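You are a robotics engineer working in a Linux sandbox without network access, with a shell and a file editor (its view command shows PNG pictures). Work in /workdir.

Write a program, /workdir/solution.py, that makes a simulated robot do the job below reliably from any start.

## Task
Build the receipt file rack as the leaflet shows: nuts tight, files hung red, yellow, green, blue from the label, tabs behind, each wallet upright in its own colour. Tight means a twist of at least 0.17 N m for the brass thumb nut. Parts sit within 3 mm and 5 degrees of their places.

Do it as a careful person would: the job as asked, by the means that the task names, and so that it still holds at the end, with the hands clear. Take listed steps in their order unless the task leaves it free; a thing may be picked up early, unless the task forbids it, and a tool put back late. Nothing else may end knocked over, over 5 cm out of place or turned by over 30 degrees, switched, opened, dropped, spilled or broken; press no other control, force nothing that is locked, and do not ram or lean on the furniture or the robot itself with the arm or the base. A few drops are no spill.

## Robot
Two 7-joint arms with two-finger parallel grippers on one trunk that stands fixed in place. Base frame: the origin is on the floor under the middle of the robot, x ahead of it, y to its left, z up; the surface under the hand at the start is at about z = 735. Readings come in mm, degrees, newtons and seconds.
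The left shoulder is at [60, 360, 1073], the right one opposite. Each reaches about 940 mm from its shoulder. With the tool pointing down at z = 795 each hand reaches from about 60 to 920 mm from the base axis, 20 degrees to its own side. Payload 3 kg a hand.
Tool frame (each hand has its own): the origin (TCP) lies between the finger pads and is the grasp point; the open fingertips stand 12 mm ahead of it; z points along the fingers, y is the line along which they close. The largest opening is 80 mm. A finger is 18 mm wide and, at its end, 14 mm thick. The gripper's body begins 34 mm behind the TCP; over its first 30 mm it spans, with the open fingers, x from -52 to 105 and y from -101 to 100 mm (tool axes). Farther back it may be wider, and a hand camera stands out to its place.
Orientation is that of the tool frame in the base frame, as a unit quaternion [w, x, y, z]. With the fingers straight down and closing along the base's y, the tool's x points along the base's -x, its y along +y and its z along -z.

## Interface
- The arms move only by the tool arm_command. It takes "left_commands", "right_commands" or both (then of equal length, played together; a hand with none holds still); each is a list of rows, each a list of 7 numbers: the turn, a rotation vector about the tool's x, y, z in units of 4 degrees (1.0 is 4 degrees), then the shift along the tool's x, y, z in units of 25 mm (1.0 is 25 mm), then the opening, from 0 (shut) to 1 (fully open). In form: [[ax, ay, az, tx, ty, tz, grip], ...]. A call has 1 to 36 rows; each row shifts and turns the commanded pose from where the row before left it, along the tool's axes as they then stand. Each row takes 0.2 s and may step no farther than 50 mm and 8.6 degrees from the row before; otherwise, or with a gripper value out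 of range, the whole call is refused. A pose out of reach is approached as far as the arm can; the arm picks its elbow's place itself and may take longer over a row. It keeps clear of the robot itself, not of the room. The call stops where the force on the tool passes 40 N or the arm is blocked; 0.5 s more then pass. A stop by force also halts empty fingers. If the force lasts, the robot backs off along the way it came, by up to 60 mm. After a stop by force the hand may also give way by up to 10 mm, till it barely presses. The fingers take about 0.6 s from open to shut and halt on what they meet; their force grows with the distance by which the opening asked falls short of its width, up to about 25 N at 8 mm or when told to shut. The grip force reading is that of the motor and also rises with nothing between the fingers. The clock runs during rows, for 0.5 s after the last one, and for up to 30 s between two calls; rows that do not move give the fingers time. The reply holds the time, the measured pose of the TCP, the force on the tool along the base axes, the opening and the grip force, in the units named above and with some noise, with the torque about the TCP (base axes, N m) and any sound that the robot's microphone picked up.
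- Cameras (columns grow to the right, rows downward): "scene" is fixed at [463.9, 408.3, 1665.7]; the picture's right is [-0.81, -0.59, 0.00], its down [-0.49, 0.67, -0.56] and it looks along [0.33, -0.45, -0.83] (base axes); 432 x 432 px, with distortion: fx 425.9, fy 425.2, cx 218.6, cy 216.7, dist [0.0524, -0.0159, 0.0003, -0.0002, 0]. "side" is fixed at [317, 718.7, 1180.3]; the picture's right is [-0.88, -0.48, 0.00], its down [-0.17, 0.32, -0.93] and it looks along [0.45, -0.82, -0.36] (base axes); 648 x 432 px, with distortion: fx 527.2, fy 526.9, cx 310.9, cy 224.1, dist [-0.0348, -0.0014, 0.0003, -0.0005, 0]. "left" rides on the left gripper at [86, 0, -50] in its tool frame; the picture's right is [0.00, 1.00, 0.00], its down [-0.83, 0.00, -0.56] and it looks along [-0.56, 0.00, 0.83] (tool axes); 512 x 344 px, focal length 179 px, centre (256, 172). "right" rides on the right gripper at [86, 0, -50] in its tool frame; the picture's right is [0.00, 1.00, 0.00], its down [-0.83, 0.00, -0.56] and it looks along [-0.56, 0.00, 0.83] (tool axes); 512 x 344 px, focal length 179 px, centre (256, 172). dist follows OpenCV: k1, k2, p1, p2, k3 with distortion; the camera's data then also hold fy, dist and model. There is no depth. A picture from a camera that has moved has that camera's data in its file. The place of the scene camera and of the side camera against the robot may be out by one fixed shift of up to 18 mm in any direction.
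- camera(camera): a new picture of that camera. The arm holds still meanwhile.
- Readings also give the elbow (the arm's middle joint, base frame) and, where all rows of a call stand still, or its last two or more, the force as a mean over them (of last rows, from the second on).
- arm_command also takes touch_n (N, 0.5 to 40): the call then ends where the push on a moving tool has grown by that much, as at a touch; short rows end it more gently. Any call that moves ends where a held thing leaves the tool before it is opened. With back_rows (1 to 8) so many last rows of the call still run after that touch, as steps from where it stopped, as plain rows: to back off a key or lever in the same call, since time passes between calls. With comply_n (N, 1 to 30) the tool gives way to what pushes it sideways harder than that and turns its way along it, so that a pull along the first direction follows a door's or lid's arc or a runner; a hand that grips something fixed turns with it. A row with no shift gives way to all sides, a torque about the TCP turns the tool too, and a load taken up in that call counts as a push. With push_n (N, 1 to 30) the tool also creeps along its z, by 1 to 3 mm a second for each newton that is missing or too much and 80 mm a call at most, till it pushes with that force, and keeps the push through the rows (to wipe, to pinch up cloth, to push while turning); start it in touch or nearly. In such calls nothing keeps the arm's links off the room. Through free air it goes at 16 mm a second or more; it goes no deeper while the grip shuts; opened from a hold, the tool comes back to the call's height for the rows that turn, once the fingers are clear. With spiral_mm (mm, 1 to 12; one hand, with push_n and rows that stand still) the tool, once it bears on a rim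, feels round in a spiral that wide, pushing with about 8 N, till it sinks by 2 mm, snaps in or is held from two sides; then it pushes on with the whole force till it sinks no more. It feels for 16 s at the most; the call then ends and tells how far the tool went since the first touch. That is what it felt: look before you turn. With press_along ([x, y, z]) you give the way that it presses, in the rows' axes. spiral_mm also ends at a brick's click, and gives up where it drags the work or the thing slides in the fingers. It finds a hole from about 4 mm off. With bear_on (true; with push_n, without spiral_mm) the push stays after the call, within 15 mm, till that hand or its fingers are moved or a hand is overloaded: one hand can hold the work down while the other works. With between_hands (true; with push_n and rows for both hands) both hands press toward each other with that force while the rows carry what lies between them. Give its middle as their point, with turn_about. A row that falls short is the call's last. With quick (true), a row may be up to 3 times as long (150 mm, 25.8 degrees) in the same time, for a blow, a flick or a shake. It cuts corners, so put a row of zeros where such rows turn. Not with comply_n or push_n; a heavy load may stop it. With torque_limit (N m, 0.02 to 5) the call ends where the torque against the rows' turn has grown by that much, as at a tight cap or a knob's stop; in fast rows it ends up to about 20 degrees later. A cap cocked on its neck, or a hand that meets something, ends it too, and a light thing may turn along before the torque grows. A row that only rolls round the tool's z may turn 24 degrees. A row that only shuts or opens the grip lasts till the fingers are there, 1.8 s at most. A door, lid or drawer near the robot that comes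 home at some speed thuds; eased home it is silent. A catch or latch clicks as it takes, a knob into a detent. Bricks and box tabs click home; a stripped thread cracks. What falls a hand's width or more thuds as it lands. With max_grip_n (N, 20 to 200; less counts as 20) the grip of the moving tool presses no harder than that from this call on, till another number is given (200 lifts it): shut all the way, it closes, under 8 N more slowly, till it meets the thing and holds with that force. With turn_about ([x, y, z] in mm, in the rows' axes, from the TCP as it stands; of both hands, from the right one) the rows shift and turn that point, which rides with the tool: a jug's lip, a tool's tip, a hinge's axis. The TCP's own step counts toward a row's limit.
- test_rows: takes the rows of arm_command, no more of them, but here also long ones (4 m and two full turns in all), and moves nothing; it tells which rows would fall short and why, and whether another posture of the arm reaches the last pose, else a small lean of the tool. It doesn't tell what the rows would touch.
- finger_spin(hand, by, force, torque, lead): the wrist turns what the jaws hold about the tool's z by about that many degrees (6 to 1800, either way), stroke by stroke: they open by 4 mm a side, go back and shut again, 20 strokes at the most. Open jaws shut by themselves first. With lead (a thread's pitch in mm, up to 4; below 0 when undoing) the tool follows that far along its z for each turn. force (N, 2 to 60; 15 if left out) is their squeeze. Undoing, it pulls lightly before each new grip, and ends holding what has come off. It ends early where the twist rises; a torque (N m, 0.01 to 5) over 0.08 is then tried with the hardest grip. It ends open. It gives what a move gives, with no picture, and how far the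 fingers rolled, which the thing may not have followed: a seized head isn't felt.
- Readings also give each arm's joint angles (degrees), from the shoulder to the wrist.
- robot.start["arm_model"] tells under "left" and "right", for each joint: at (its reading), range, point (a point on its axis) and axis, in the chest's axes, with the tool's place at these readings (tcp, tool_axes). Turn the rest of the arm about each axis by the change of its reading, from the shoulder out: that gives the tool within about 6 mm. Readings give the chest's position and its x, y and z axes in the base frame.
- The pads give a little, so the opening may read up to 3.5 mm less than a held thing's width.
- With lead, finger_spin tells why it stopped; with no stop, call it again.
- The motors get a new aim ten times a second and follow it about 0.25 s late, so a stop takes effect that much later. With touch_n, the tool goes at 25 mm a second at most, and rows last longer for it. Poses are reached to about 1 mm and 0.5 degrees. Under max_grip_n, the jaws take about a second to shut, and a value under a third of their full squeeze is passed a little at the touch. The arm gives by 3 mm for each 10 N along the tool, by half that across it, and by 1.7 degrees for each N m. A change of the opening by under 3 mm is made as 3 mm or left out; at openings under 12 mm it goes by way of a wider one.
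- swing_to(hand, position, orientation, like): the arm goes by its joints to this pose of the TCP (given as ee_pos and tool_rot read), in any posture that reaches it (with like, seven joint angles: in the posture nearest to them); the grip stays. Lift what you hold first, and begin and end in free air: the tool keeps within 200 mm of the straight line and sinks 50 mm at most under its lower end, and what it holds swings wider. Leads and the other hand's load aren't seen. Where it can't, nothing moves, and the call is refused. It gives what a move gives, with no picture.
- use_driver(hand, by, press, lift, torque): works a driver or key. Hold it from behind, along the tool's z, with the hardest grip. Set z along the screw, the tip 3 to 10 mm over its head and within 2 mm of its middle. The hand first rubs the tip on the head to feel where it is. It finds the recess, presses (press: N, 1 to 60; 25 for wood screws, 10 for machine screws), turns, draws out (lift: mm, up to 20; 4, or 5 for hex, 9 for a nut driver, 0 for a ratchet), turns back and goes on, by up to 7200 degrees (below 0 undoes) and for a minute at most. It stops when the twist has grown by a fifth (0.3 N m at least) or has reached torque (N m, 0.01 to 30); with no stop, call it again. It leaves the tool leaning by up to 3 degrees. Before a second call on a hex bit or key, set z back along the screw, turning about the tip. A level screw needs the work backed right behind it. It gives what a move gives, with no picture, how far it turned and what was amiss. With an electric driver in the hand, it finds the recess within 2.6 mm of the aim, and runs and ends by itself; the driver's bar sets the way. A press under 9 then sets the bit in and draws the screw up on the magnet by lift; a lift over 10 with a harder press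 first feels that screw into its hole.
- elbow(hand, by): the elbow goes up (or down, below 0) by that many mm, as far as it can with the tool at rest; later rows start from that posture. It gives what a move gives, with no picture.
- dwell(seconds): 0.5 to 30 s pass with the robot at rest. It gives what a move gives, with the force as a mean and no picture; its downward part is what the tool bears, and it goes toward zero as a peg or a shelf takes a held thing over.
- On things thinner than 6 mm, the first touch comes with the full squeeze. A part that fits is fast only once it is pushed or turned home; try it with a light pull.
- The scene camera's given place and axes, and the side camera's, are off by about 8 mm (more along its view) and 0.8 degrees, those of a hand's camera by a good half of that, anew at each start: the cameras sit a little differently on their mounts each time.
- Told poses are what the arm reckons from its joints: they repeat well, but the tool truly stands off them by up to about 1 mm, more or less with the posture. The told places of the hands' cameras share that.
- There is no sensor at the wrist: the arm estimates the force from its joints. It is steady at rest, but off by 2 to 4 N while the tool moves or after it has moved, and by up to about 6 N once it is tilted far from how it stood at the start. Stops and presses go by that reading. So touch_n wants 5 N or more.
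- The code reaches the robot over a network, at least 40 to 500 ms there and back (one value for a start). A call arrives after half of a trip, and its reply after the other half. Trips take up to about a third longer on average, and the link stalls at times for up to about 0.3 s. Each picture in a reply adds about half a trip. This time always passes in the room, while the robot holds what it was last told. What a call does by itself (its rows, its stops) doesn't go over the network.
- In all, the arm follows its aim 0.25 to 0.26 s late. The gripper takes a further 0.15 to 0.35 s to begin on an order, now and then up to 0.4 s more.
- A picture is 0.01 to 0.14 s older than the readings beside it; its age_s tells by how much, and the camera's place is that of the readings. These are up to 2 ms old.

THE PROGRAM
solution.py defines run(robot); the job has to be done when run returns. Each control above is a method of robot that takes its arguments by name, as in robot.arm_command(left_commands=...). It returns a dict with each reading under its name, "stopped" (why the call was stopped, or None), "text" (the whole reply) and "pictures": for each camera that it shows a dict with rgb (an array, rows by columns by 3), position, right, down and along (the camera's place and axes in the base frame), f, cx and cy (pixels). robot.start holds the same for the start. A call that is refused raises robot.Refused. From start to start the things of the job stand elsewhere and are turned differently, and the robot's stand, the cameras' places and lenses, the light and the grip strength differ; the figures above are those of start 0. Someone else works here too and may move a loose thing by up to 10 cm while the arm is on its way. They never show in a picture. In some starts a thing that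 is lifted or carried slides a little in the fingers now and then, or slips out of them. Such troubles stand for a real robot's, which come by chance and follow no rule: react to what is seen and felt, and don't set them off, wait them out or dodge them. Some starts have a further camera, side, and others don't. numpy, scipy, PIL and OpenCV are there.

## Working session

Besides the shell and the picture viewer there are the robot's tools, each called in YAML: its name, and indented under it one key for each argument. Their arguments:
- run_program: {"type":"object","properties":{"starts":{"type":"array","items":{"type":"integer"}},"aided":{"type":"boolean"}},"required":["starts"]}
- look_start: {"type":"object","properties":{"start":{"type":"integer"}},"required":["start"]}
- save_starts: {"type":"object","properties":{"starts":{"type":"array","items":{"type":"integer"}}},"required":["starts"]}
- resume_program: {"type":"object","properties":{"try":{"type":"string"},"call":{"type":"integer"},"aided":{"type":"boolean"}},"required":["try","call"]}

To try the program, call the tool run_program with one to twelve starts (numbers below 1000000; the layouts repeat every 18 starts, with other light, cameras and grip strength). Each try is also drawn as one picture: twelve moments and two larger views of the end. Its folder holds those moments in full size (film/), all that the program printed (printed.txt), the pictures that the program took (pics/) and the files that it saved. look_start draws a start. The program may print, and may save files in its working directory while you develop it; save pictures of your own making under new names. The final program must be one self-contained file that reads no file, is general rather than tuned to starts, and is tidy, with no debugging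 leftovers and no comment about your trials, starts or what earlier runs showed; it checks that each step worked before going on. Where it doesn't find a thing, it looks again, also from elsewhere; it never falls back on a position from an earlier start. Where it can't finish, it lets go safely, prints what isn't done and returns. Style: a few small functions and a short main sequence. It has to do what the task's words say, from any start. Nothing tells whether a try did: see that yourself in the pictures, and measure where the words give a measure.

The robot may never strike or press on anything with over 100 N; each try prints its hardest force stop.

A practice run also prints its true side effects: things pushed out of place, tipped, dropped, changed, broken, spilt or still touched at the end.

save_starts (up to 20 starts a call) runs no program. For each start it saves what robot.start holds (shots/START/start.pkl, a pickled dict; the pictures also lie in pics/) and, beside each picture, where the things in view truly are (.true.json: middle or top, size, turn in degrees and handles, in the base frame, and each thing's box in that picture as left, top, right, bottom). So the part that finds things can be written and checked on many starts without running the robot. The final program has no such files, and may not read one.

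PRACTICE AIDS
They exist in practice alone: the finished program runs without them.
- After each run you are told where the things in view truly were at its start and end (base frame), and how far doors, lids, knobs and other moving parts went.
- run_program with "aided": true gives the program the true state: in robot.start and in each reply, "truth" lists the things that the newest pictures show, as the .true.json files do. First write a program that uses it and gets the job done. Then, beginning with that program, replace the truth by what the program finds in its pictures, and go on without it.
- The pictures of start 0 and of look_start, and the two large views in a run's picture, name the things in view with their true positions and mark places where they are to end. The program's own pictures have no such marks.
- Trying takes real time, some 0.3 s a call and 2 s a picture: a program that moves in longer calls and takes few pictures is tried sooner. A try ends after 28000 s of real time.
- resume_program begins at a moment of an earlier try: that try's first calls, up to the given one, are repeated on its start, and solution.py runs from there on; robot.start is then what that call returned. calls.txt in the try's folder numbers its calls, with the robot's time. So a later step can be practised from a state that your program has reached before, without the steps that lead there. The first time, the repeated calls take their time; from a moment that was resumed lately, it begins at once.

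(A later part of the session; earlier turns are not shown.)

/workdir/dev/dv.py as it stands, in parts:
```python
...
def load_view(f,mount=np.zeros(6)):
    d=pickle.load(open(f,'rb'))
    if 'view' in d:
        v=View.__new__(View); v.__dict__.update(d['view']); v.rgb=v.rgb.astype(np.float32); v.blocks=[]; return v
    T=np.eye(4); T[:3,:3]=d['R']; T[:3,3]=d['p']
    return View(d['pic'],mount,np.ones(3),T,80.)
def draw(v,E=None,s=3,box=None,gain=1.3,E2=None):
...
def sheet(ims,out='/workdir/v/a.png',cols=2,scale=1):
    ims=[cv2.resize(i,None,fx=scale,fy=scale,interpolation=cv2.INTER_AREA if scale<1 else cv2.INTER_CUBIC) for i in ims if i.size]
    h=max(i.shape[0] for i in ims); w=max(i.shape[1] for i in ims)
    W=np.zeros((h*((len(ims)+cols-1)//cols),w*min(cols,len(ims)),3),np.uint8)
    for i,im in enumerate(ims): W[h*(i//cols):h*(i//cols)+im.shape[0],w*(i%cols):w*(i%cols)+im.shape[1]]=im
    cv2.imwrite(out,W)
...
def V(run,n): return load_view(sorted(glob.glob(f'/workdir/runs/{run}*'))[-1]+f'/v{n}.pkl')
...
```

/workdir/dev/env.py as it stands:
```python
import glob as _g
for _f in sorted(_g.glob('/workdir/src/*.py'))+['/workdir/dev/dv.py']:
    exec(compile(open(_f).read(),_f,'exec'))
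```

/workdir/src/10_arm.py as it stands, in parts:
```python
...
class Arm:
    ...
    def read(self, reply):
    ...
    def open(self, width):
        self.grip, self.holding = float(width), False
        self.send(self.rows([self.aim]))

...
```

```bash
cd /workdir && grep -B6 -A12 "post 2: the" runs/036_start2/log.txt | cut -c1-190; grep -h "sight" runs/036*/log.txt | cut -c1-90 | awk '{$1="";print}' | sort | head -60; grep -h "rail rest\|post rest\|weight high" runs/036*/log.txt | awk '{printf "%s%s ", substr($2,1,1),$4}'
```

```text
[124] base 124 [771.08 -90.61 766.04   0.01] 1.0
[127]   l 9 touch_n=5 at [853.8   15.5  892.14] err [ 0.41 -0.8  -1.26] [ 0.1  0.2 -0.2] f [ 0.1  1.  -1.4] t [-0.32 -0.11  0.03] w 11.8 
[128]   l 4 push_n=15 at [853.8   15.3  891.54] err [ 0.41 -1.   -1.86] [ 0.1 -0.2 -0.2] f [-1.   1.8 13.3] t [-0.07  0.08  0.  ] w 11.7 
[128] post rest 0.18
[131] == checkpoint 4 call 131 t 186.8
[137] post 137 [-0.65 -0.01 -0.02  0.01] 0.84
[142] post 2: the part slipped out of the fingers
[144] REPORT view left 144 [ 480.  350. 1041.   -0.   -0.   -0.]
[146] REPORT view right 146 [688.  21. 926.   0.  29.   1.]
[151] post 151 [-0.15  1.3   0.04 -0.07] 0.5
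[153] shut:195 <- take_post:738 <- set_post:768 <- <lambda>:1092 <- attempt:1105 <- run:1214
[153] FAILED Trouble('the grip closed to 0.0 mm on a part of 12.0 mm')
[155] REPORT view left 155 [ 479.  350. 1041.   -0.   -0.   -0.]
[157] REPORT view right 157 [ 774. -268.  886.   -0.   28.    0.]
[159] == checkpoint end call 159 t 217.5
 sight blue file 577 [ 0.63 -2.32 -3.16 0.15 0.13 0.06] 0.86
 sight blue wallet 738 [ 0.72 0.36 0.31 -0.06 -0.69 -0.25] 0.82
 sight green file 627 [ 0.21 -1.81 0.06 0.55 0.82 -0.45] 0.69
 sight green wallet 766 [-0.37 0.04 -3.7 0.01 -3.71 0.04] 0.84
 sight nut 262 [-0. 0.11 -0.33 0. 0. -0.02] 0.54
 sight nut 342 [-0. -0.26 -0.24 0. 0.02 -0.21] 0.79
 sight nut 432 [-0. 0.8 0.27 -0. -0. -0.47] 0.61
 sight nut 516 [-0. -0.15 0.87 -0. 0.02 0.18] 0.54
 sight post 102 [-1.99 -0.57 0.56 0. 1.25 0.14] 1.02
 sight post 103 [-4.05 0.6 -0.26 -0.01 1.59 -0.03] 0.93
 sight post 111 [-0.07 0.3 -0.52 -0. 0.11 0.02] 0.91
 sight post 112 [-0.58 -0.2 0.5 0. 0.34 -0.24] 0.95
 sight post 112 [-1.03 -0.44 0.83 0.01 0.4 0.11] 0.93
 sight post 123 [ 0.46 0.79 0.98 -0. -0.14 -0.08] 0.98
 sight post 124 [-0.37 -0.9 -0.32 0.01 0.09 0.07] 0.89
 sight post 132 [-0.77 0.17 4.28 0. -0.09 -0.01] 0.96
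 sight post 132 [-1.82 -0.48 0.76 0.01 1.28 0.03] 0.95
 sight post 133 [-0.91 -0.43 1.02 0. 0.61 0.05] 0.95
 sight post 141 [-0.23 0.21 -1.4 -0. -0.05 -0.12] 0.98
 sight post 143 [-0.91 0.72 -0.12 -0. 0.88 -0.08] 0.95
 sight post 152 [-1.35 -0.82 0.44 0.01 0.4 -0.04] 0.86
 sight post 153 [-1.02 -0.24 2. -0.01 0.05 -0.08] 0.91
 sight post 161 [-1.09 0.31 1.31 -0. 0.53 0.08] 0.91
 sight post 162 [-1.44 0.31 -0.63 -0. 0.3 -0.01] 0.96
 sight post 172 [-0.78 -0.48 2.81 0. 0.14 0.11] 0.98
 sight post 172 [-0.81 -0.51 0.41 0. 0.35 0.19] 0.95
 sight post 181 [-0.23 0.4 0.44 -0.01 -0.22 -0.09] 0.95
 sight post 181 [-0.37 0.36 2.51 -0. 0.32 -0.1 ] 0.91
 sight post 190 [-0.33 -0.12 0.82 0. -1.04 0.36] 0.96
 sight post 91 [-0.33 0.16 0.62 -0. 0.55 -0.13] 0.95
 sight post 93 [-0.64 -0.05 1.28 -0. 0.68 -0.05] 0.95
 sight post 93 [-0.98 -0.62 0.55 0.01 1.06 0.17] 1.0
 sight rail 191 [ 0.61 -0.52 0.22 -0.11 0.26 -0.09] 0.82
 sight rail 192 [ 0.44 -0.44 0.79 0.11 -0.55 -0.05] 0.67
 sight rail 201 [-0.33 0.59 -0.17 0.07 -0.04 0.13] 0.75
 sight rail 210 [-0.11 0.66 1.15 0.13 -0.02 0.11] 0.76
 sight rail 224 [ 0.35 0.25 0.82 -0.05 -0.24 0.05] 0.8
 sight red file 708 [ 0.51 0.92 -1.16 -0.14 -0.25 -0.61] 0.86
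 sight red wallet 840 [ 0.75 0.39 -4.41 -0.05 -3.08 0.17] 0.82
 sight weight 69 [ 0.24 0.18 0.42 -0.06 0.18 -0.29] 0.82
 sight weight 71 [ 0.9 -0.63 -7.41 0.13 -3.44 0.67] 0.86
 sight weight 71 [-0.68 -0.84 0.45 0.15 0.12 0.3 ] 0.86
 sight weight 71 [-0.7 -1.06 -3.8 -0.11 -1.36 -0.39] 0.82
 sight weight 79 [ 0.81 -0.11 0.84 0. 0.36 0.11] 0.76
 sight weight 80 [-0.59 0.34 0.47 -0.31 -0.17 -0.32] 0.84
 sight yellow file 665 [ 0.42 -0.54 -0.42 0.08 -0.12 -0.28] 0.63
 sight yellow wallet 813 [ 0.58 0.22 -0.24 -0.04 -0.34 0.08] 0.8
w0.21 p0.09 p0.18 p2.73 p1.62 p0.07 p15.06 p-0.14 r0.3 w-0.42 p0.91 p-0.17 p0.86 p1.54 p0.25 r-0.34 r0.26 w0.24 p-0.21 p0.18 w0.02 p-0.48 p1.05 p-0.23 p-0.16 p0.11 r-0.21 w0.07 p-0.11 p-0.05 p-0.0 p-0.35 p0.11 r0.39 
```

```bash
cd /workdir && awk '$1>=137 && $1<=146' runs/036_start2/elbow.txt | cut -c1-120; sed -n '138,143p' runs/036_start2/calls.txt; python3 - <<'EOF'
exec(open('/workdir/dev/env.py').read())
a=draw(V('036_start2',146),s=1,gain=1.4)
b=cv2.imread(glob.glob('runs/036_start2/scene14*.png')[0]); b=cv2.resize(b[60:260,120:400],None,fx=1.72,fy=1.72,interpolation=cv2.INTER_CUBIC)
L=[]
for r,pat in (('036_start1','v24[57].pkl'),('036_start1','v796.pkl')):
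    L+= [draw(load_view(f),s=1,gain=1.4) for f in sorted(glob.glob(f'runs/{r}/{pat}'))[:1]]
sheet([a,b]+L,cols=2,scale=1.2)
EOF
grep -A12 "nut 1: the" runs/036_start1/log.txt | grep locate | cut -c1-100;  grep -B3 -A8 "yellow wallet: the" runs/036_start1/log.txt | grep locate | cut -c1-100; grep -B8 "nut 1: the" runs/036_start1/log.txt | grep locate | cut -c1-100
```

```text
138 r [ 773. -269.  885.    0.   28.   -0.] elbow [ 307. -328. 1285.] j [  8.  35.  -2. 108. -13.  10.  19.]
139 r [ 773. -269.  885.    0.   28.   -0.] elbow [ 307. -328. 1285.] j [  8.  35.  -2. 108. -13.  10.  19.]
140 r [ 774. -269.  903.    0.   28.   -0.] elbow [ 300. -330. 1293.] j [  7.  33.  -1. 108. -13.  12.  19.]
141 r [ 774. -270.  929.    0.   28.   -0.] elbow [ 289. -333. 1305.] j [  7.  30.  -0. 108. -12.  14.  18.]
142 r [688.  21. 926.   0.  29.   1.] elbow [ 251. -209. 1291.] j [ 42.  34. -12. 101. -23.  22.  53.]
143 l [ 480.  350. 1041.   -0.   -0.   -0.] elbow [  29.  353. 1398.] j [ -2. -20.   4. 145.   2.  56.  -0.]
145 r [688.  21. 926.   0.  29.   1.] elbow [ 251. -209. 1291.] j [ 42.  34. -12. 101. -23.  22.  53.]
138 197.6 s arm_command
139 199.0 s arm_command
140 200.4 s arm_command
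141 201.2 s arm_command
142 203.6 s arm_command
143 204.3 s arm_command
[252] locate nut 252 [648.26 207.91 758.    -0.17] 0.99 0.73
[255] locate nut 255 [648.35 207.61 758.    -0.18] 1.0 0.75
[785] locate yellow wallet 785 [ 811.29 -386.38  880.     -0.07] 0.91 0.88
[801] locate yellow wallet 801 [ 800.34 -386.06  880.     -0.13] 0.77 0.8
[804] locate yellow wallet 804 [ 801.65 -386.48  880.      0.35] 0.95 0.96
[235] locate nut 235 [647.94 207.35 758.    -0.36] 0.98 0.75
[238] locate nut 238 [647.41 207.23 758.    -0.37] 1.0 0.84
```

View /workdir/v/a.png

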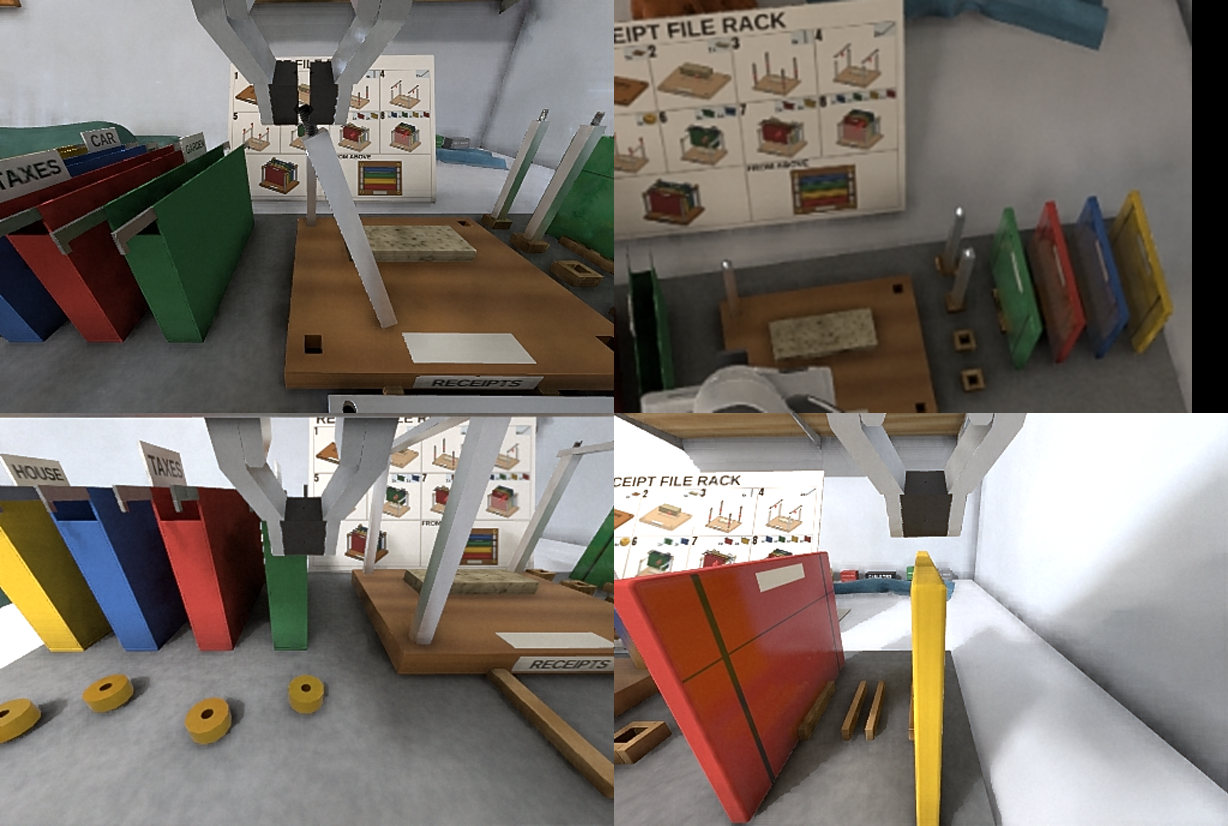

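```bash
cd /workdir; wc -l src/*.py dev/*.py; cat src/00_head.py src/10_arm.py
```

```text
   91 src/00_head.py
  113 src/10_arm.py
  238 src/20_vision.py
  197 src/30_job.py
   78 src/40_weight.py
   59 src/50_posts.py
   53 src/55_rails.py
  125 src/60_nuts.py
   90 src/70_files.py
   40 src/80_wallets.py
   26 src/90_main.py
   43 dev/base0.py
    1 dev/cfg.py
   39 dev/dv.py
    3 dev/env.py
   18 dev/geo.py
   69 dev/hooks.py
    7 dev/pics.py
   15 dev/show.py
   10 dev/t.py
   23 dev/t2.py
   15 dev/t_cal.py
   27 dev/t_geo.py
   19 dev/t_loc.py
   27 dev/t_sight.py
   68 dev/vis0.py
 1494 total
"""Builds the receipt file rack: weight, posts, rails, nuts, files, wallets.

Lengths are in mm and angles in degrees. Every part is found by fitting its edges to pictures of
the hand cameras, which are calibrated on the rack's base at the start.
"""
import cv2
import numpy as np
from scipy.spatial.transform import Rotation

X, Y, Z = np.eye(3)


class Trouble(Exception):
    """A step did not work."""


class Dropped(Trouble):
    """The held part has left the fingers."""


# ---------------------------------------------------------------- poses

def vec(*values):
    return np.array(values, float)


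def unit(v):
    return v / np.maximum(np.linalg.norm(v, axis=-1, keepdims=True), 1e-9)


def pose(x=0., y=0., z=0., yaw=0., pitch=0., roll=0.):
    """A 4 x 4 pose. A positive pitch swings what hangs below it forward, a roll to the left."""
    T = np.eye(4)
    T[:3, :3] = Rotation.from_euler("ZYX", [yaw, -pitch, roll], degrees=True).as_matrix()
    T[:3, 3] = x, y, z
    return T


DOWN = np.diag([-1., 1., -1., 1.])      # fingers down, hand camera toward the robot
inv = np.linalg.inv


def at(T):
    return T[:3, 3].copy()


def moved(T, shift):
    return pose(*shift) @ T


def apply(T, points):
    return np.asarray(points, float) @ T[:3, :3].T + T[:3, 3]


def turn_of(T):
    return Rotation.from_matrix(T[:3, :3]).as_rotvec(degrees=True)


def yaw_of(T):
    return np.degrees(np.arctan2(-T[0, 1], T[1, 1]))


def about(point, turn):
    """The motion that turns things about a point by a rotation vector."""
    T = np.eye(4)
    T[:3, :3] = Rotation.from_rotvec(turn, degrees=True).as_matrix()
    return pose(*point) @ T @ pose(*-np.asarray(point))


def numbers(T):
    """The six numbers from which pose builds T."""
    return np.r_[at(T), Rotation.from_matrix(T[:3, :3]).as_euler("ZYX", degrees=True) * (1, -1, 1)]


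def hand(*place):
    return pose(*place) @ DOWN


def blend(A, B, share):
    """A tool pose on the way from A to B, on which the hand never turns its back to the robot."""
    return hand(*(1 - share) * numbers(A @ DOWN) + share * numbers(B @ DOWN))


def raised(T, height):
    return moved(T, (0, 0, max(0, height - T[2, 3])))


def shifted_to(T, x, y):
    return moved(T, (x - T[0, 3], y - T[1, 3], 0))


# ---------------------------------------------------------------- arms

STRETCH = 719.          # shoulder to wrist, with the elbow straight


class Arm:
    """One arm with its gripper and hand camera."""

    def __init__(self, robot, name):
        self.robot, self.name, self.side = robot, name, 1 if name == "left" else -1
        self.shoulder = vec(*robot.start["chest position"]) + robot.start["arm_model"][name]["point"][0]
        self.mount, self.bias, self.white = np.zeros(6), np.zeros(3), np.ones(3)
        self.read(robot.start)
        self.aim, self.grip, self.holding = self.tool, min(self.width, 80.), False

    def read(self, reply):
        w, x, y, z = reply[self.name + "_tool_rot"]
        self.tool = pose(*reply[self.name + "_ee_pos"] - self.bias)
        self.tool[:3, :3] = Rotation.from_quat([x, y, z, w]).as_matrix()
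        self.width = reply[self.name + "_gripper_width"]
        self.force = vec(*reply[self.name + "_wrist_force"])
        self.torque = vec(*reply[self.name + "_ft_torque"])
        self.joints = reply[self.name + "_joint angles"]

    def slack(self, T):
        """By how much the wrist stays within the arm's stretch at this tool pose."""
        wrist = at(T) - 207 * T[:3, 2] - self.shoulder
        along = wrist @ T[:3, 2]
        return STRETCH - np.hypot(along, np.sqrt(wrist @ wrist - along ** 2) - 88)

    def rows(self, targets, step=40., turn=8.):
        """Rows that lead through the targets, in the whole tenths in which the arm takes them."""
        rows = []
        for target in targets:
            start = self.aim
            count = np.ceil(max(1, np.linalg.norm(at(target) - at(start)) / step,
                                np.abs(numbers(target @ DOWN) - numbers(start @ DOWN))[3:].sum() / turn))
            for share in np.arange(1, count + 1) / count:
                change = inv(self.aim) @ blend(start, target, share)
                spin, shift = turn_of(change).round(1), at(change).round(1)
                rows.append([*(spin / 4).tolist(), *(shift / 25).tolist(), self.grip / 80])
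                self.aim = self.aim @ pose(*shift) @ about((0, 0, 0), spin)
        return rows

    def send(self, rows, **options):
        """Plays rows and tells whether they were stopped."""
        for first in range(0, len(rows), 36):
            reply = self.robot.arm_command(**{self.name + "_commands": rows[first:first + 36]}, **options)
            self.read(reply)
            short = "short by" in reply["text"]
            if reply["stopped"] or short:
                self.aim = self.tool
            if self.holding and self.width < max(self.holding - 1.5, self.holding / 2):
                self.holding = False
                raise Dropped("the part slipped out of the fingers")
            if short:
                raise Trouble(f"the {self.name} arm cannot reach that far")
            if reply["stopped"]:
                return True
        return False

    def glide(self, *targets, step=40., turn=8.):
        """Commands a path, whether or not the hand is in touch with something."""
        if self.send(self.rows(targets, step, turn)):
            raise Trouble(f"the {self.name} hand met something on its way")

    def move(self, *targets, step=40., turn=8., within=3.):
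        """Goes along a path that ends in free air, and makes up for what the hand is off at the end."""
        self.glide(*targets, step=step, turn=turn)
        error = inv(self.aim) @ self.tool
        if max(np.linalg.norm(at(error)), 2.5 * np.linalg.norm(turn_of(error))) > within:
            self.aim = self.tool
            self.glide(targets[-1])

    def unwind(self):
        """Brings the joints back to their easy posture; the hand ends where it began."""
        x, y, z, w = Rotation.from_matrix(self.aim[:3, :3]).as_quat().tolist()
        self.read(self.robot.swing_to(hand=self.name, position=(at(self.aim) + self.bias).tolist(),
                                      orientation=[w, x, y, z], like=[0, -20, 0, 145, 0, 55, 0]))

    def feel(self, target, force=5., step=3.):
        """Moves slowly and tells whether the hand touched something."""
        start = self.aim
        touched = self.send(self.rows([target], step), touch_n=force)
        if touched:
            way = at(target) - at(start)
            self.aim = blend(start, target, (at(self.tool) - at(start)) @ way / (way @ way))
        return touched

    def press(self, target, force, way=-Z, step=4., **options):
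        """Moves while it pushes one way with a force."""
        along = (way @ self.aim[:3, :3]).tolist()
        self.send(self.rows(4 * [target], step), push_n=force, press_along=along, **options)
        self.aim = moved(self.aim, way * ((at(self.tool) - at(self.aim)) @ way))

    def open(self, width):
        self.grip, self.holding = float(width), False
        self.send(self.rows([self.aim]))

    def shut(self, thickness):
        """Takes hold of a part of about that thickness."""
        self.open(0)
        if not max(thickness - 4, .3) < self.width < thickness + 2.5:
            raise Trouble(f"the grip closed to {self.width} mm on a part of {thickness} mm")
        self.holding = self.width

    def look(self):
        self.send(self.rows([self.aim]))
        picture = self.robot.camera(camera=self.name)["pictures"][self.name]
        picture["position"] = picture["position"] - self.bias
        return View(picture, self.mount, self.white, self.tool, self.width)
```

```bash
cd /workdir; cat src/20_vision.py src/30_job.py
```

```text
# ---------------------------------------------------------------- pictures

# A tone is the way in which the colour changes when an edge is crossed into a part.
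BRIGHT = vec(1, 1, 1) / 3
DARK = -BRIGHT
WARM = vec(.7, 0, -.7)
PAPER = vec(0, .5, .5)
COOL = vec(-.3, 0, 1)
ANY = vec(0, 0, 0)

# Hue, its spread, and the range of saturation of each material.
COLOURS = {"wood": (29, 9, .35, .85), "granite": (40, 14, .15, .42), "brass": (43, 8, .5, 1.),
           "red": (2, 14, .4, 1.), "yellow": (45, 9, .5, 1.), "green": (131, 30, .25, 1.),
           "blue": (218, 22, .35, 1.)}


def sample(image, pixels):
    pixels = np.clip(pixels, -9, 999).astype(np.float32)
    return cv2.remap(image, pixels[..., 0], pixels[..., 1], cv2.INTER_CUBIC, borderMode=cv2.BORDER_REPLICATE)


class View:
    """A picture of a hand camera, with the camera's corrected place."""

    def __init__(self, picture, mount, white, tool, opening):
        self.rgb = (picture["rgb"] / white).astype(np.float32)
        self.focal, self.centre = picture["f"], vec(picture["cx"], picture["cy"]) - .5
        self.told = np.eye(4)
        self.told[:3] = np.column_stack([picture[k] for k in ("right", "down", "along", "position")])
        self.tool, self.opening, self.blocks = tool, opening, []
        self.remount(mount)

    def remount(self, mount):
        self.camera = self.told @ pose(*mount)
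        self.eye = at(self.camera)

    def project(self, points):
        local = (points - self.eye) @ self.camera[:3, :3]
        return self.centre + self.focal * local[..., :2] / np.maximum(local[..., 2:], 1.)

    def shows(self, points):
        """Which points lie within the picture and are not behind a finger or a known part."""
        pixels = self.project(points)
        seen = np.all((pixels > 2) & (pixels < vec(*self.rgb.shape[1::-1]) - 3), axis=-1)
        eye, ends = apply(inv(self.tool), self.eye), apply(inv(self.tool), points)
        for x in (-9, 0, 9):
            share = (eye[0] - x) / np.maximum(eye[0] - ends[..., 0], 1e-6)
            cut = eye + share[..., None] * (ends - eye)
            side = np.abs(cut[..., 1]) - self.opening / 2 - np.clip(-.5 * (cut[..., 2] + 8), 0, 12)
            seen &= ~((share < 1) & (cut[..., 2] < 13.5) & (side > -1.5) & (side < 17))
        for shape, T in self.blocks:
            eye, ends = apply(inv(T), self.eye), apply(inv(T), points)
            low, high = ((bound - eye) / (ends - eye + 1e-9)
                         for bound in (shape.min((0, 1)) - 1.5, shape.max((0, 1)) + 1.5))
            enter, leave = np.minimum(low, high).max(-1), np.maximum(low, high).min(-1)
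            seen &= (enter > leave) | (enter > 1) | (leave < 0)
        return seen

    def likeness(self, colour):
        """For each pixel, from 0 to 1, how much it looks like a material; a half behind the fingers."""
        h, s, v = cv2.split(cv2.cvtColor(cv2.GaussianBlur(self.rgb, (0, 0), .7), cv2.COLOR_RGB2HSV))
        if colour == "metal":
            ground = cv2.morphologyEx(cv2.GaussianBlur(v, (0, 0), 1), cv2.MORPH_OPEN, np.ones((31, 31)))
            like = np.clip((v / (ground + 1) - 1.1) / .2, 0, 1) * np.clip((.22 - s) / .08, 0, 1)
        else:
            hue, spread, low, high = COLOURS[colour]
            like = (np.clip(3 - 2.5 * np.abs((h - hue + 180) % 360 - 180) / spread, 0, 1)
                    * np.clip((s - low) / .1 + .5, 0, 1) * np.clip((high - s) / .1 + 1, 0, 1)
                    * np.clip(v / 6 - 1, 0, 1))
            like = np.maximum(like, (v < 16) * cv2.dilate(cv2.blur(like, (3, 3)), np.ones((31, 31))))
        pixels = np.dstack(np.meshgrid(np.arange(h.shape[1]), np.arange(h.shape[0])))
        rays = np.dstack([(pixels - self.centre) / self.focal, np.ones_like(h)])
        return np.where(self.shows(apply(self.camera, 500 * rays)), like, .5).astype(np.float32)

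    def grey(self, points):
        """The camera's colour cast, from points that mostly lie on grey surfaces."""
        colours = sample(self.rgb, self.project(points)[None])[0][self.shows(points)] + 1
        colours /= colours.mean(1, keepdims=True)
        cast = np.median(colours, 0)
        for radius in (.2, .12, .07):
            cast = colours[np.linalg.norm(colours - cast, axis=1) < radius].mean(0)
        return cast


def line(a, b, inward, tone, count=6, trim=.12):
    """Edge samples from a to b. Each row holds a point, its tangent, the way inward and the tone."""
    a, b = vec(*a), vec(*b)
    points = a + np.linspace(trim, 1 - trim, count)[:, None] * (b - a)
    return np.hstack([points, np.tile(np.r_[unit(b - a), inward, tone], (count, 1))])


def rectangle(centre, half_x, half_y, tone, count=6, trim=.12):
    corners = [vec(*centre) + (i * half_x, j * half_y, 0) for i, j in ((1, 1), (-1, 1), (-1, -1), (1, -1))]
    return np.vstack([line(a, b, np.cross(Z, unit(b - a)), tone, count, trim)
                      for a, b in zip(corners, corners[1:] + corners[:1])])


def circle(centre, radius, tone, count=12):
    angles = (np.arange(count) + .5) * 2 * np.pi / count
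    out = np.column_stack([np.cos(angles), np.sin(angles), 0 * angles])
    return np.hstack([centre + radius * out, np.cross(Z, out), -out, np.tile(tone, (count, 1))])


def placed(edges, T):
    turn = T[:3, :3].T
    return np.hstack([apply(T, edges[:, :3]), edges[:, 3:6] @ turn, edges[:, 6:9] @ turn, edges[:, 9:]])


def find_edges(view, edges, span, faint=4.):
    """Searches across each edge sample: the normals, the places along them, and which were found."""
    points, tones = edges[:, :3], edges[:, 9:]
    pixels = view.project(points)
    along = unit(view.project(points + edges[:, 3:6]) - pixels)
    normal = along[:, ::-1] * (1, -1)
    normal *= np.sign(np.sum(normal * (view.project(points + edges[:, 6:9]) - pixels), 1))[:, None]
    steps = np.arange(-span - 1.5, span + 1.6, .5)
    colours = sum(sample(view.rgb, (pixels + k * along)[:, None] + steps[:, None] * normal[:, None])
                  for k in (-1, 0, 1)) / 3
    change = colours[:, 4:] - colours[:, :-4]
    rise = np.where(tones.any(1)[:, None], np.einsum("nkc,nc->nk", change, tones),
                    np.linalg.norm(change, axis=2) / 2)
    best, rows = np.argmax(rise[:, 1:-1], 1) + 1, np.arange(len(edges))
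    before, peak, after = (rise[rows, best + k] for k in (-1, 0, 1))
    found = (peak > faint) & (peak >= before) & (peak >= after) & view.shows(points)
    offset = steps[2 + best] + .25 * (before - after) / np.minimum(before - 2 * peak + after, -1e-6)
    return normal, np.sum(normal * pixels, 1) + offset, found


def fit(views, model, doubt, spans=(5, 3, 2)):
    """Fits the numbers x of model(x, view) -> edges, which lie within about doubt of zero.

    Returns x and the share of the visible edge samples that the pictures bear out.
    """
    x, doubt = np.zeros(len(doubt)), vec(*doubt)
    for span in spans:
        marks = [find_edges(view, model(x, view), span) for view in views]

        def misses(x):
            pixels = [view.project(model(x, view)[:, :3]) for view in views]
            return np.concatenate([(np.sum(normal * p, 1) - place)[found]
                                   for p, (normal, place, found) in zip(pixels, marks)])

        miss = misses(x)
        slope = np.column_stack([(misses(x + d) - miss) / .02 for d in .02 * np.eye(len(x))])
        step = np.zeros(len(x))
        for scale in span * vec(1, .5, .3, .2, .2, .2):
            weighted = slope.T / (1 + ((miss + slope @ step) / scale) ** 2) ** 2
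            step = -np.linalg.solve(weighted @ slope + np.diag(.25 / doubt ** 2),
                                    weighted @ miss + .25 * x / doubt ** 2)
        x = x + step
    visible = sum(view.shows(model(x, view)[:, :3]).sum() for view in views)
    return x, np.sum(np.abs(misses(x)) < .8) / max(visible, 12)


def prism(footprint, height):
    """The top and the bottom corners of a part whose origin is the middle of its top."""
    return np.array([[(x, y, z) for x, y in footprint] for z in (0, -height)], float)


def box(length, width, height):
    return prism([(i * length / 2, j * width / 2) for i, j in ((1, 1), (-1, 1), (-1, -1), (1, -1))], height)


def ridges(shape):
    """Samples along all edges of a prism: point, tangent, and the normals of the two faces that meet."""
    (top, bottom), samples = shape, []
    sides = unit(np.cross(np.roll(top, -1, 0) - top, Z))
    for i in range(len(top)):
        for a, b, face in ((top[i - 1], top[i], Z), (bottom[i - 1], bottom[i], -Z), (top[i], bottom[i], sides[i])):
            samples.append(line(a, b, sides[i - 1], face, int(np.clip(np.linalg.norm(b - a) / 4, 2, 20)), .06))
    return np.vstack(samples)


def bounding(ridge, eye):
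    """Which samples of a prism's edges lie on its outline, from each place of the eye in the prism's frame."""
    first, second = (eye @ face.T > np.sum(ridge[:, :3] * face, 1) for face in (ridge[:, 6:9], ridge[:, 9:]))
    return first != second


def outline(shape, T, view):
    """The edges that bound a prism in a view, in the prism's own frame."""
    ridge = ridges(shape)
    ridge = ridge[bounding(ridge, apply(inv(T), view.eye))]
    return np.hstack([ridge[:, :6], -ridge[:, 6:9] - ridge[:, 9:], 0 * ridge[:, :3]])


def grid(*ranges):
    """All combinations of values from -half to half, for each (half, step)."""
    values = [np.arange(-(half // step), half // step + 1) * step for half, step in ranges]
    return np.stack(np.meshgrid(*values, indexing="ij"), -1).reshape(-1, len(ranges))


def poses(rows):
    """Many poses at once, from rows of x, y, z, yaw and pitch."""
    T = np.tile(np.eye(4), (len(rows), 1, 1))
    T[:, :3, :3] = Rotation.from_euler("ZY", rows[:, 3:] * (1, -1), degrees=True).as_matrix()
    T[:, :3, 3] = rows[:, :3]
    return T


def support(view, edges, T):
    """For each of many poses, from 0 to 1, how well the picture shows edges where a part's would lie."""
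    def pixels(points):
        return view.project(points @ T[:, :3, :3].transpose(0, 2, 1) + T[:, None, :3, 3])

    middle = pixels(edges[:, :3])
    normal = unit(pixels(edges[:, :3] + edges[:, 3:6]) - middle)[..., ::-1] * (1, -1)
    change = np.linalg.norm(sample(view.rgb, middle + normal) - sample(view.rgb, middle - normal), axis=2)
    return (change / (change + 25)).mean(1)


def search(view, part, guess, ranges):
    """The pose near a guess at which a part best fills a patch of its colour and meets edges, and how full it is.

    The ranges are (half width, step) for x, y, z, yaw and pitch, in the part's frame.
    """
    def filled(points, T):
        pixels = view.project(points @ T[:, :3, :3].transpose(0, 2, 1) + T[:, None, :3, 3])
        pixels = np.clip(np.rint(pixels), 0, vec(*like.shape[::-1]) - 1).astype(int)
        return like[pixels[..., 1], pixels[..., 0]]

    like, ridge = view.likeness(part.colour), ridges(part.shape)
    outward = np.clip(ridge[:, 6:9] + ridge[:, 9:], -1, 1)
    for _ in range(3):
        T, step = guess @ poses(grid(*ranges)), min(ranges[0][1], ranges[1][1])
        inner = ridge[:, :3] - outward * np.minimum(max(1.5, step), .35 * np.ptp(part.shape, axis=(0, 1)))
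        if len(T) > 3000:
            T = T[np.argsort(-filled(inner[::11], T).mean(1))[:max(3000, len(T) // 20)]]
        full, rim = filled(inner, T).mean(1), bounding(ridge, inv(T)[:, :3] @ np.r_[view.eye, 1])
        score = full - np.average(filled(ridge[:, :3] + outward * max(1.5, step), T), 1, rim + 1e-6)
        if step <= 1:
            edges = part.edges(guess, view)
            score = score + 2 * support(view, edges[view.shows(apply(guess, edges[:, :3]))], T)
        guess = T[np.argmax(score)]
        ranges = [(min(half, step), step / 2) for half, step in ranges]
    return guess, full[np.argmax(score)]


# ---------------------------------------------------------------- the kit

class Part:
    """A kind of part. Its origin is the middle of its top; the fingers close along its y.

    It is known in pictures by its colour and outline, or by the given edges. Its play is how far
    it is looked for in the fingers: along its x, along its z and in pitch.
    """

    def __init__(self, name, colour, shape, *marks, outlined=True, play=(10, 10, 12)):
        self.outlined = outlined
        self.name, self.colour, self.shape, self.marks, self.play = name, colour, shape, marks, play
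        self.thickness = np.ptp(shape[..., 1])

    def edges(self, T, view):
        return np.vstack([*self.marks, *[outline(self.shape, T, view)] * self.outlined])


MAT = 744.              # height of the mat on which the kit lies
FIX = (0, 1)            # a range that is not searched

# Places on the base, from the middle of its top; its label is toward -x.
SOCKETS = FAR_LEFT, NEAR_LEFT, FAR_RIGHT, NEAR_RIGHT = [vec(i * 82, j * 106, 0) for j in (1, -1) for i in (1, -1)]
POCKET = vec(30, 0, 0)
BASE_EDGES = np.vstack([np.delete(rectangle((0, 0, 0), 100, 125, WARM, 12, .05), np.s_[12:24], 0),
                        *(rectangle(socket, 6.2, 6.2, (DARK - WARM) / 2, 3, .25) for socket in SOCKETS),
                        rectangle(POCKET, 25.7, 65.7, DARK, 8), rectangle((-84, 0, 0), 10.4, 40.4, PAPER)])

BASE = Part("base", "wood", box(200, 250, 22))
WEIGHT = Part("weight", "granite", box(130, 50, 30))
POST = Part("post", "metal", box(12, 12, 152),
            *(line((-6, y, 0), (-6, y, -140), (0, -y / 6, 0), ANY, 20, .01) for y in (-6, 6)),
            *(line((-6, y * 4, 0), (-6, y * 5, 0), -Z, ANY, 2) for y in (-1, 1)),
            line((-6, -4, -152), (-6, 4, -152), Z, COOL, 4), outlined=False)
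RAIL = Part("rail", "metal", box(188, 14, 6), rectangle((0, 0, 0), 94, 7, ANY, 8),
            *(circle((x, 0, 0), 3.6, DARK) for x in (-82, 82)), outlined=False)


class Job:
    """The two arms and what is known of the rack."""

    def __init__(self, robot):
        self.robot, self.left, self.right = robot, Arm(robot, "left"), Arm(robot, "right")
        self.base, self.kit, self.fitted = None, None, []

    def use(self, arm):
        """Clears the middle for one arm."""
        park(self.left if arm is self.right else self.right)
        if abs(arm.joints[0]) > 70:
            park(arm)
        return arm


# ---------------------------------------------------------------- finding and handling parts

def park(arm):
    home = hand(480, arm.side * 350, 1040)
    if np.linalg.norm(at(arm.aim) - at(home)) > 5:
        arm.move(raised(arm.aim, 1000), home)
    if abs(arm.joints[0]) > 25:
        arm.unwind()


def reachable(arm, choices, tool=lambda T: T):
    """The first choice that the arm reaches with ease, or else the last."""
    return next((choice for choice in choices if arm.slack(tool(choice)) > 5), choices[-1])


def locate(view, part, guess, ranges):
    """The pose of a part that stands on a level surface near a guess, or None."""
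    T, full = search(view, part, guess, ranges)
    edges = part.edges(T, view)
    x, share = fit([view], lambda x, _: placed(edges, T @ pose(x[0], x[1], 0, x[2])), (3, 3, 3), (3, 2, 1.5))
    T = T @ pose(x[0], x[1], 0, x[2])
    note("locate", part.name, view.call, six(T)[:4], full, share)  #dev
    return T if min(full, share) > .4 and full + share > 1.1 else None


def seek(arm, part, guess, ranges, stand):
    """Looks for a part from a stand and, if need be, from beside it."""
    for aside in ((0, 0, 0), (-30, 50, 30), (-30, -50, 30)):
        arm.move(moved(stand, aside))
        T = locate(arm.look(), part, guess, ranges)
        if T is not None:
            return T
    raise Trouble(f"the {part.name} is not in sight")


def grasp(arm, part, T, grip, rise=20., thickness=None):
    """Comes down on a part with the hand at grip in the part's frame, and takes hold."""
    arm.move(moved(T @ grip, (0, 0, rise)), within=1.5)
    if arm.feel(T @ grip, 6, 5):
        raise Trouble(f"the fingers came down on the {part.name}")
    arm.shut(thickness or part.thickness)
    arm.part, arm.load = part, inv(grip)


def holding_at(arm, T):
    """The tool pose that puts the held part at T."""
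    return T @ inv(arm.load)


def sight(arm):
    """Measures how the held part sits in the fingers."""
    def refined(T, spans):
        edges = part.edges(T, view)
        x, share = fit([view], lambda x, _: placed(edges, T @ pose(*x)),
                       (along / 5, 1, down / 3, .3, pitch / 4, 1), spans)
        return share, T @ pose(*x)

    view, part, T = arm.look(), arm.part, arm.tool @ arm.load
    along, down, pitch = part.play
    found, _ = search(view, part, T, [(along, 1), FIX, (down, 1), FIX, (pitch, 1)])
    share, T = max(refined(T, (10, 6, 3, 2)), refined(T, (4, 3, 2)), refined(found, (3, 2, 2)), key=lambda fit: fit[0])
    note("sight", part.name, view.call, six(inv(arm.tool @ arm.load) @ T), share)  #dev
    if share < .4:
        raise Trouble(f"the {part.name} cannot be made out in the fingers")
    arm.load = inv(arm.tool) @ T
    view.blocks.append((part.shape, T))
    return view


def probe(arm, point, pitch=15.):
    """Lowers the shut fingertips on a point and tells by how much the surface lies higher."""
    touch = hand(*point + (0, 0, 12 * np.cos(np.radians(pitch)) + 9 * np.sin(np.radians(pitch))), 0, pitch)
    arm.grip = 0.
    arm.move(raised(touch, arm.aim[2, 3]), moved(touch, (0, 0, 14)), within=1.5)
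    if not arm.feel(moved(touch, (0, 0, -4))):
        raise Trouble("a part is not where it was seen")
    return arm.tool[2, 3] - touch[2, 3]


def drag(arm, top, by, force):
    """Slides a flat part toward the robot under the shut fingertips."""
    probe(arm, top, 25)
    arm.press(arm.aim, force)
    arm.press(moved(arm.aim, (-by, 0, 0)), force)
    arm.glide(moved(arm.aim, (0, 0, 10)), moved(arm.aim, (0, 0, 120)))


# ---------------------------------------------------------------- the base

def calibrate(job, arm):
    """Finds the base and, from several views of it, how the hand camera sits on its mount."""
    arm.grip = 80.
    job.use(arm).move(raised(arm.aim, 1000), hand(580, arm.side * 20, 1060))
    arm.white = arm.look().grey(vec(650, 0, MAT) + grid((70, 4), (500, 4), FIX))
    base = job.base
    if base is None:
        base = seek(arm, BASE, pose(780, 0, MAT + 22), [(150, 10), (200, 10), FIX, (30, 6), FIX], arm.aim)
    views = []
    for x, y, z, yaw, pitch in ((-120, 50, 200, 0, 0), (-80, 90, 200, -90, 0), (-130, 30, 210, 45, 0),
                                (-60, 20, 200, 0, 35), (-90, 20, 95, 0, 10)):
        arm.move(hand(*at(base) + (x, arm.side * y, z), arm.side * yaw, pitch))
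        views.append(arm.look())

    def model(x, view):
        view.remount(x[:6])
        return placed(BASE_EDGES, moved(base @ pose(*x[6:10]), x[10:].reshape(-1, 3)[views.index(view)]))

    x, share = fit(views, model, (5, 5, 5, .5, .5, .5, 20, 20, .7, 5) + 15 * (.3,), (12, 8, 5, 3, 2, 2))
    note("calibrate", x[:10], share)  #dev
    if share < .6:
        job.base = None
        raise Trouble("the pictures of the base do not agree")
    seen = base @ pose(*x[6:10])
    if job.base is None or np.linalg.norm(x[6:8]) > 4:
        job.base = job.kit = moved(seen, (0, 0, -x[8]))
    arm.mount, arm.bias = x[:6], at(seen) - at(job.base)
    arm.aim = moved(arm.aim, -arm.bias)


def find_base(job, view, doubt=10.):
    """Corrects the base's pose from a view."""
    view.blocks += [(part.shape, job.base @ T) for part, T in job.fitted]
    x, share = fit([view], lambda x, _: placed(BASE_EDGES, job.base @ pose(*x)),
                   (doubt, doubt, .05, doubt / 2), (min(8, 2 * doubt), 4, 3, 2, 2))
    note("base", view.call, six(job.base @ pose(*x))[:4], share)  #dev
    if share < .5:
        raise Trouble("the base is not where it was")
    job.base = job.base @ pose(*x)


def draw_base(job):
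    """Pulls the base up to the rests of the rails, which brings its rear within reach."""
    arm = job.use(job.left if job.base[1, 3] > 0 else job.right)
    arm.grip = 80.
    inside = job.base @ hand(*POCKET + (-6, 0, 5), 0, 18)
    arm.move(moved(inside, (-60, 0, 100)), moved(inside, (0, 0, 20)))
    if arm.feel(inside):
        raise Trouble("the fingers missed the pocket")
    arm.feel(moved(inside, (-43, 0, 0)), 20)
    job.base = moved(job.base, (min(0, arm.tool[0, 3] - inside[0, 3] + 12.5), 0, 0))
    arm.move(moved(arm.aim, (4, 0, 0)), moved(arm.aim, (4, 0, 30)), job.base @ hand(-70, 0, 110, 0, 10))
    find_base(job, arm.look())
```

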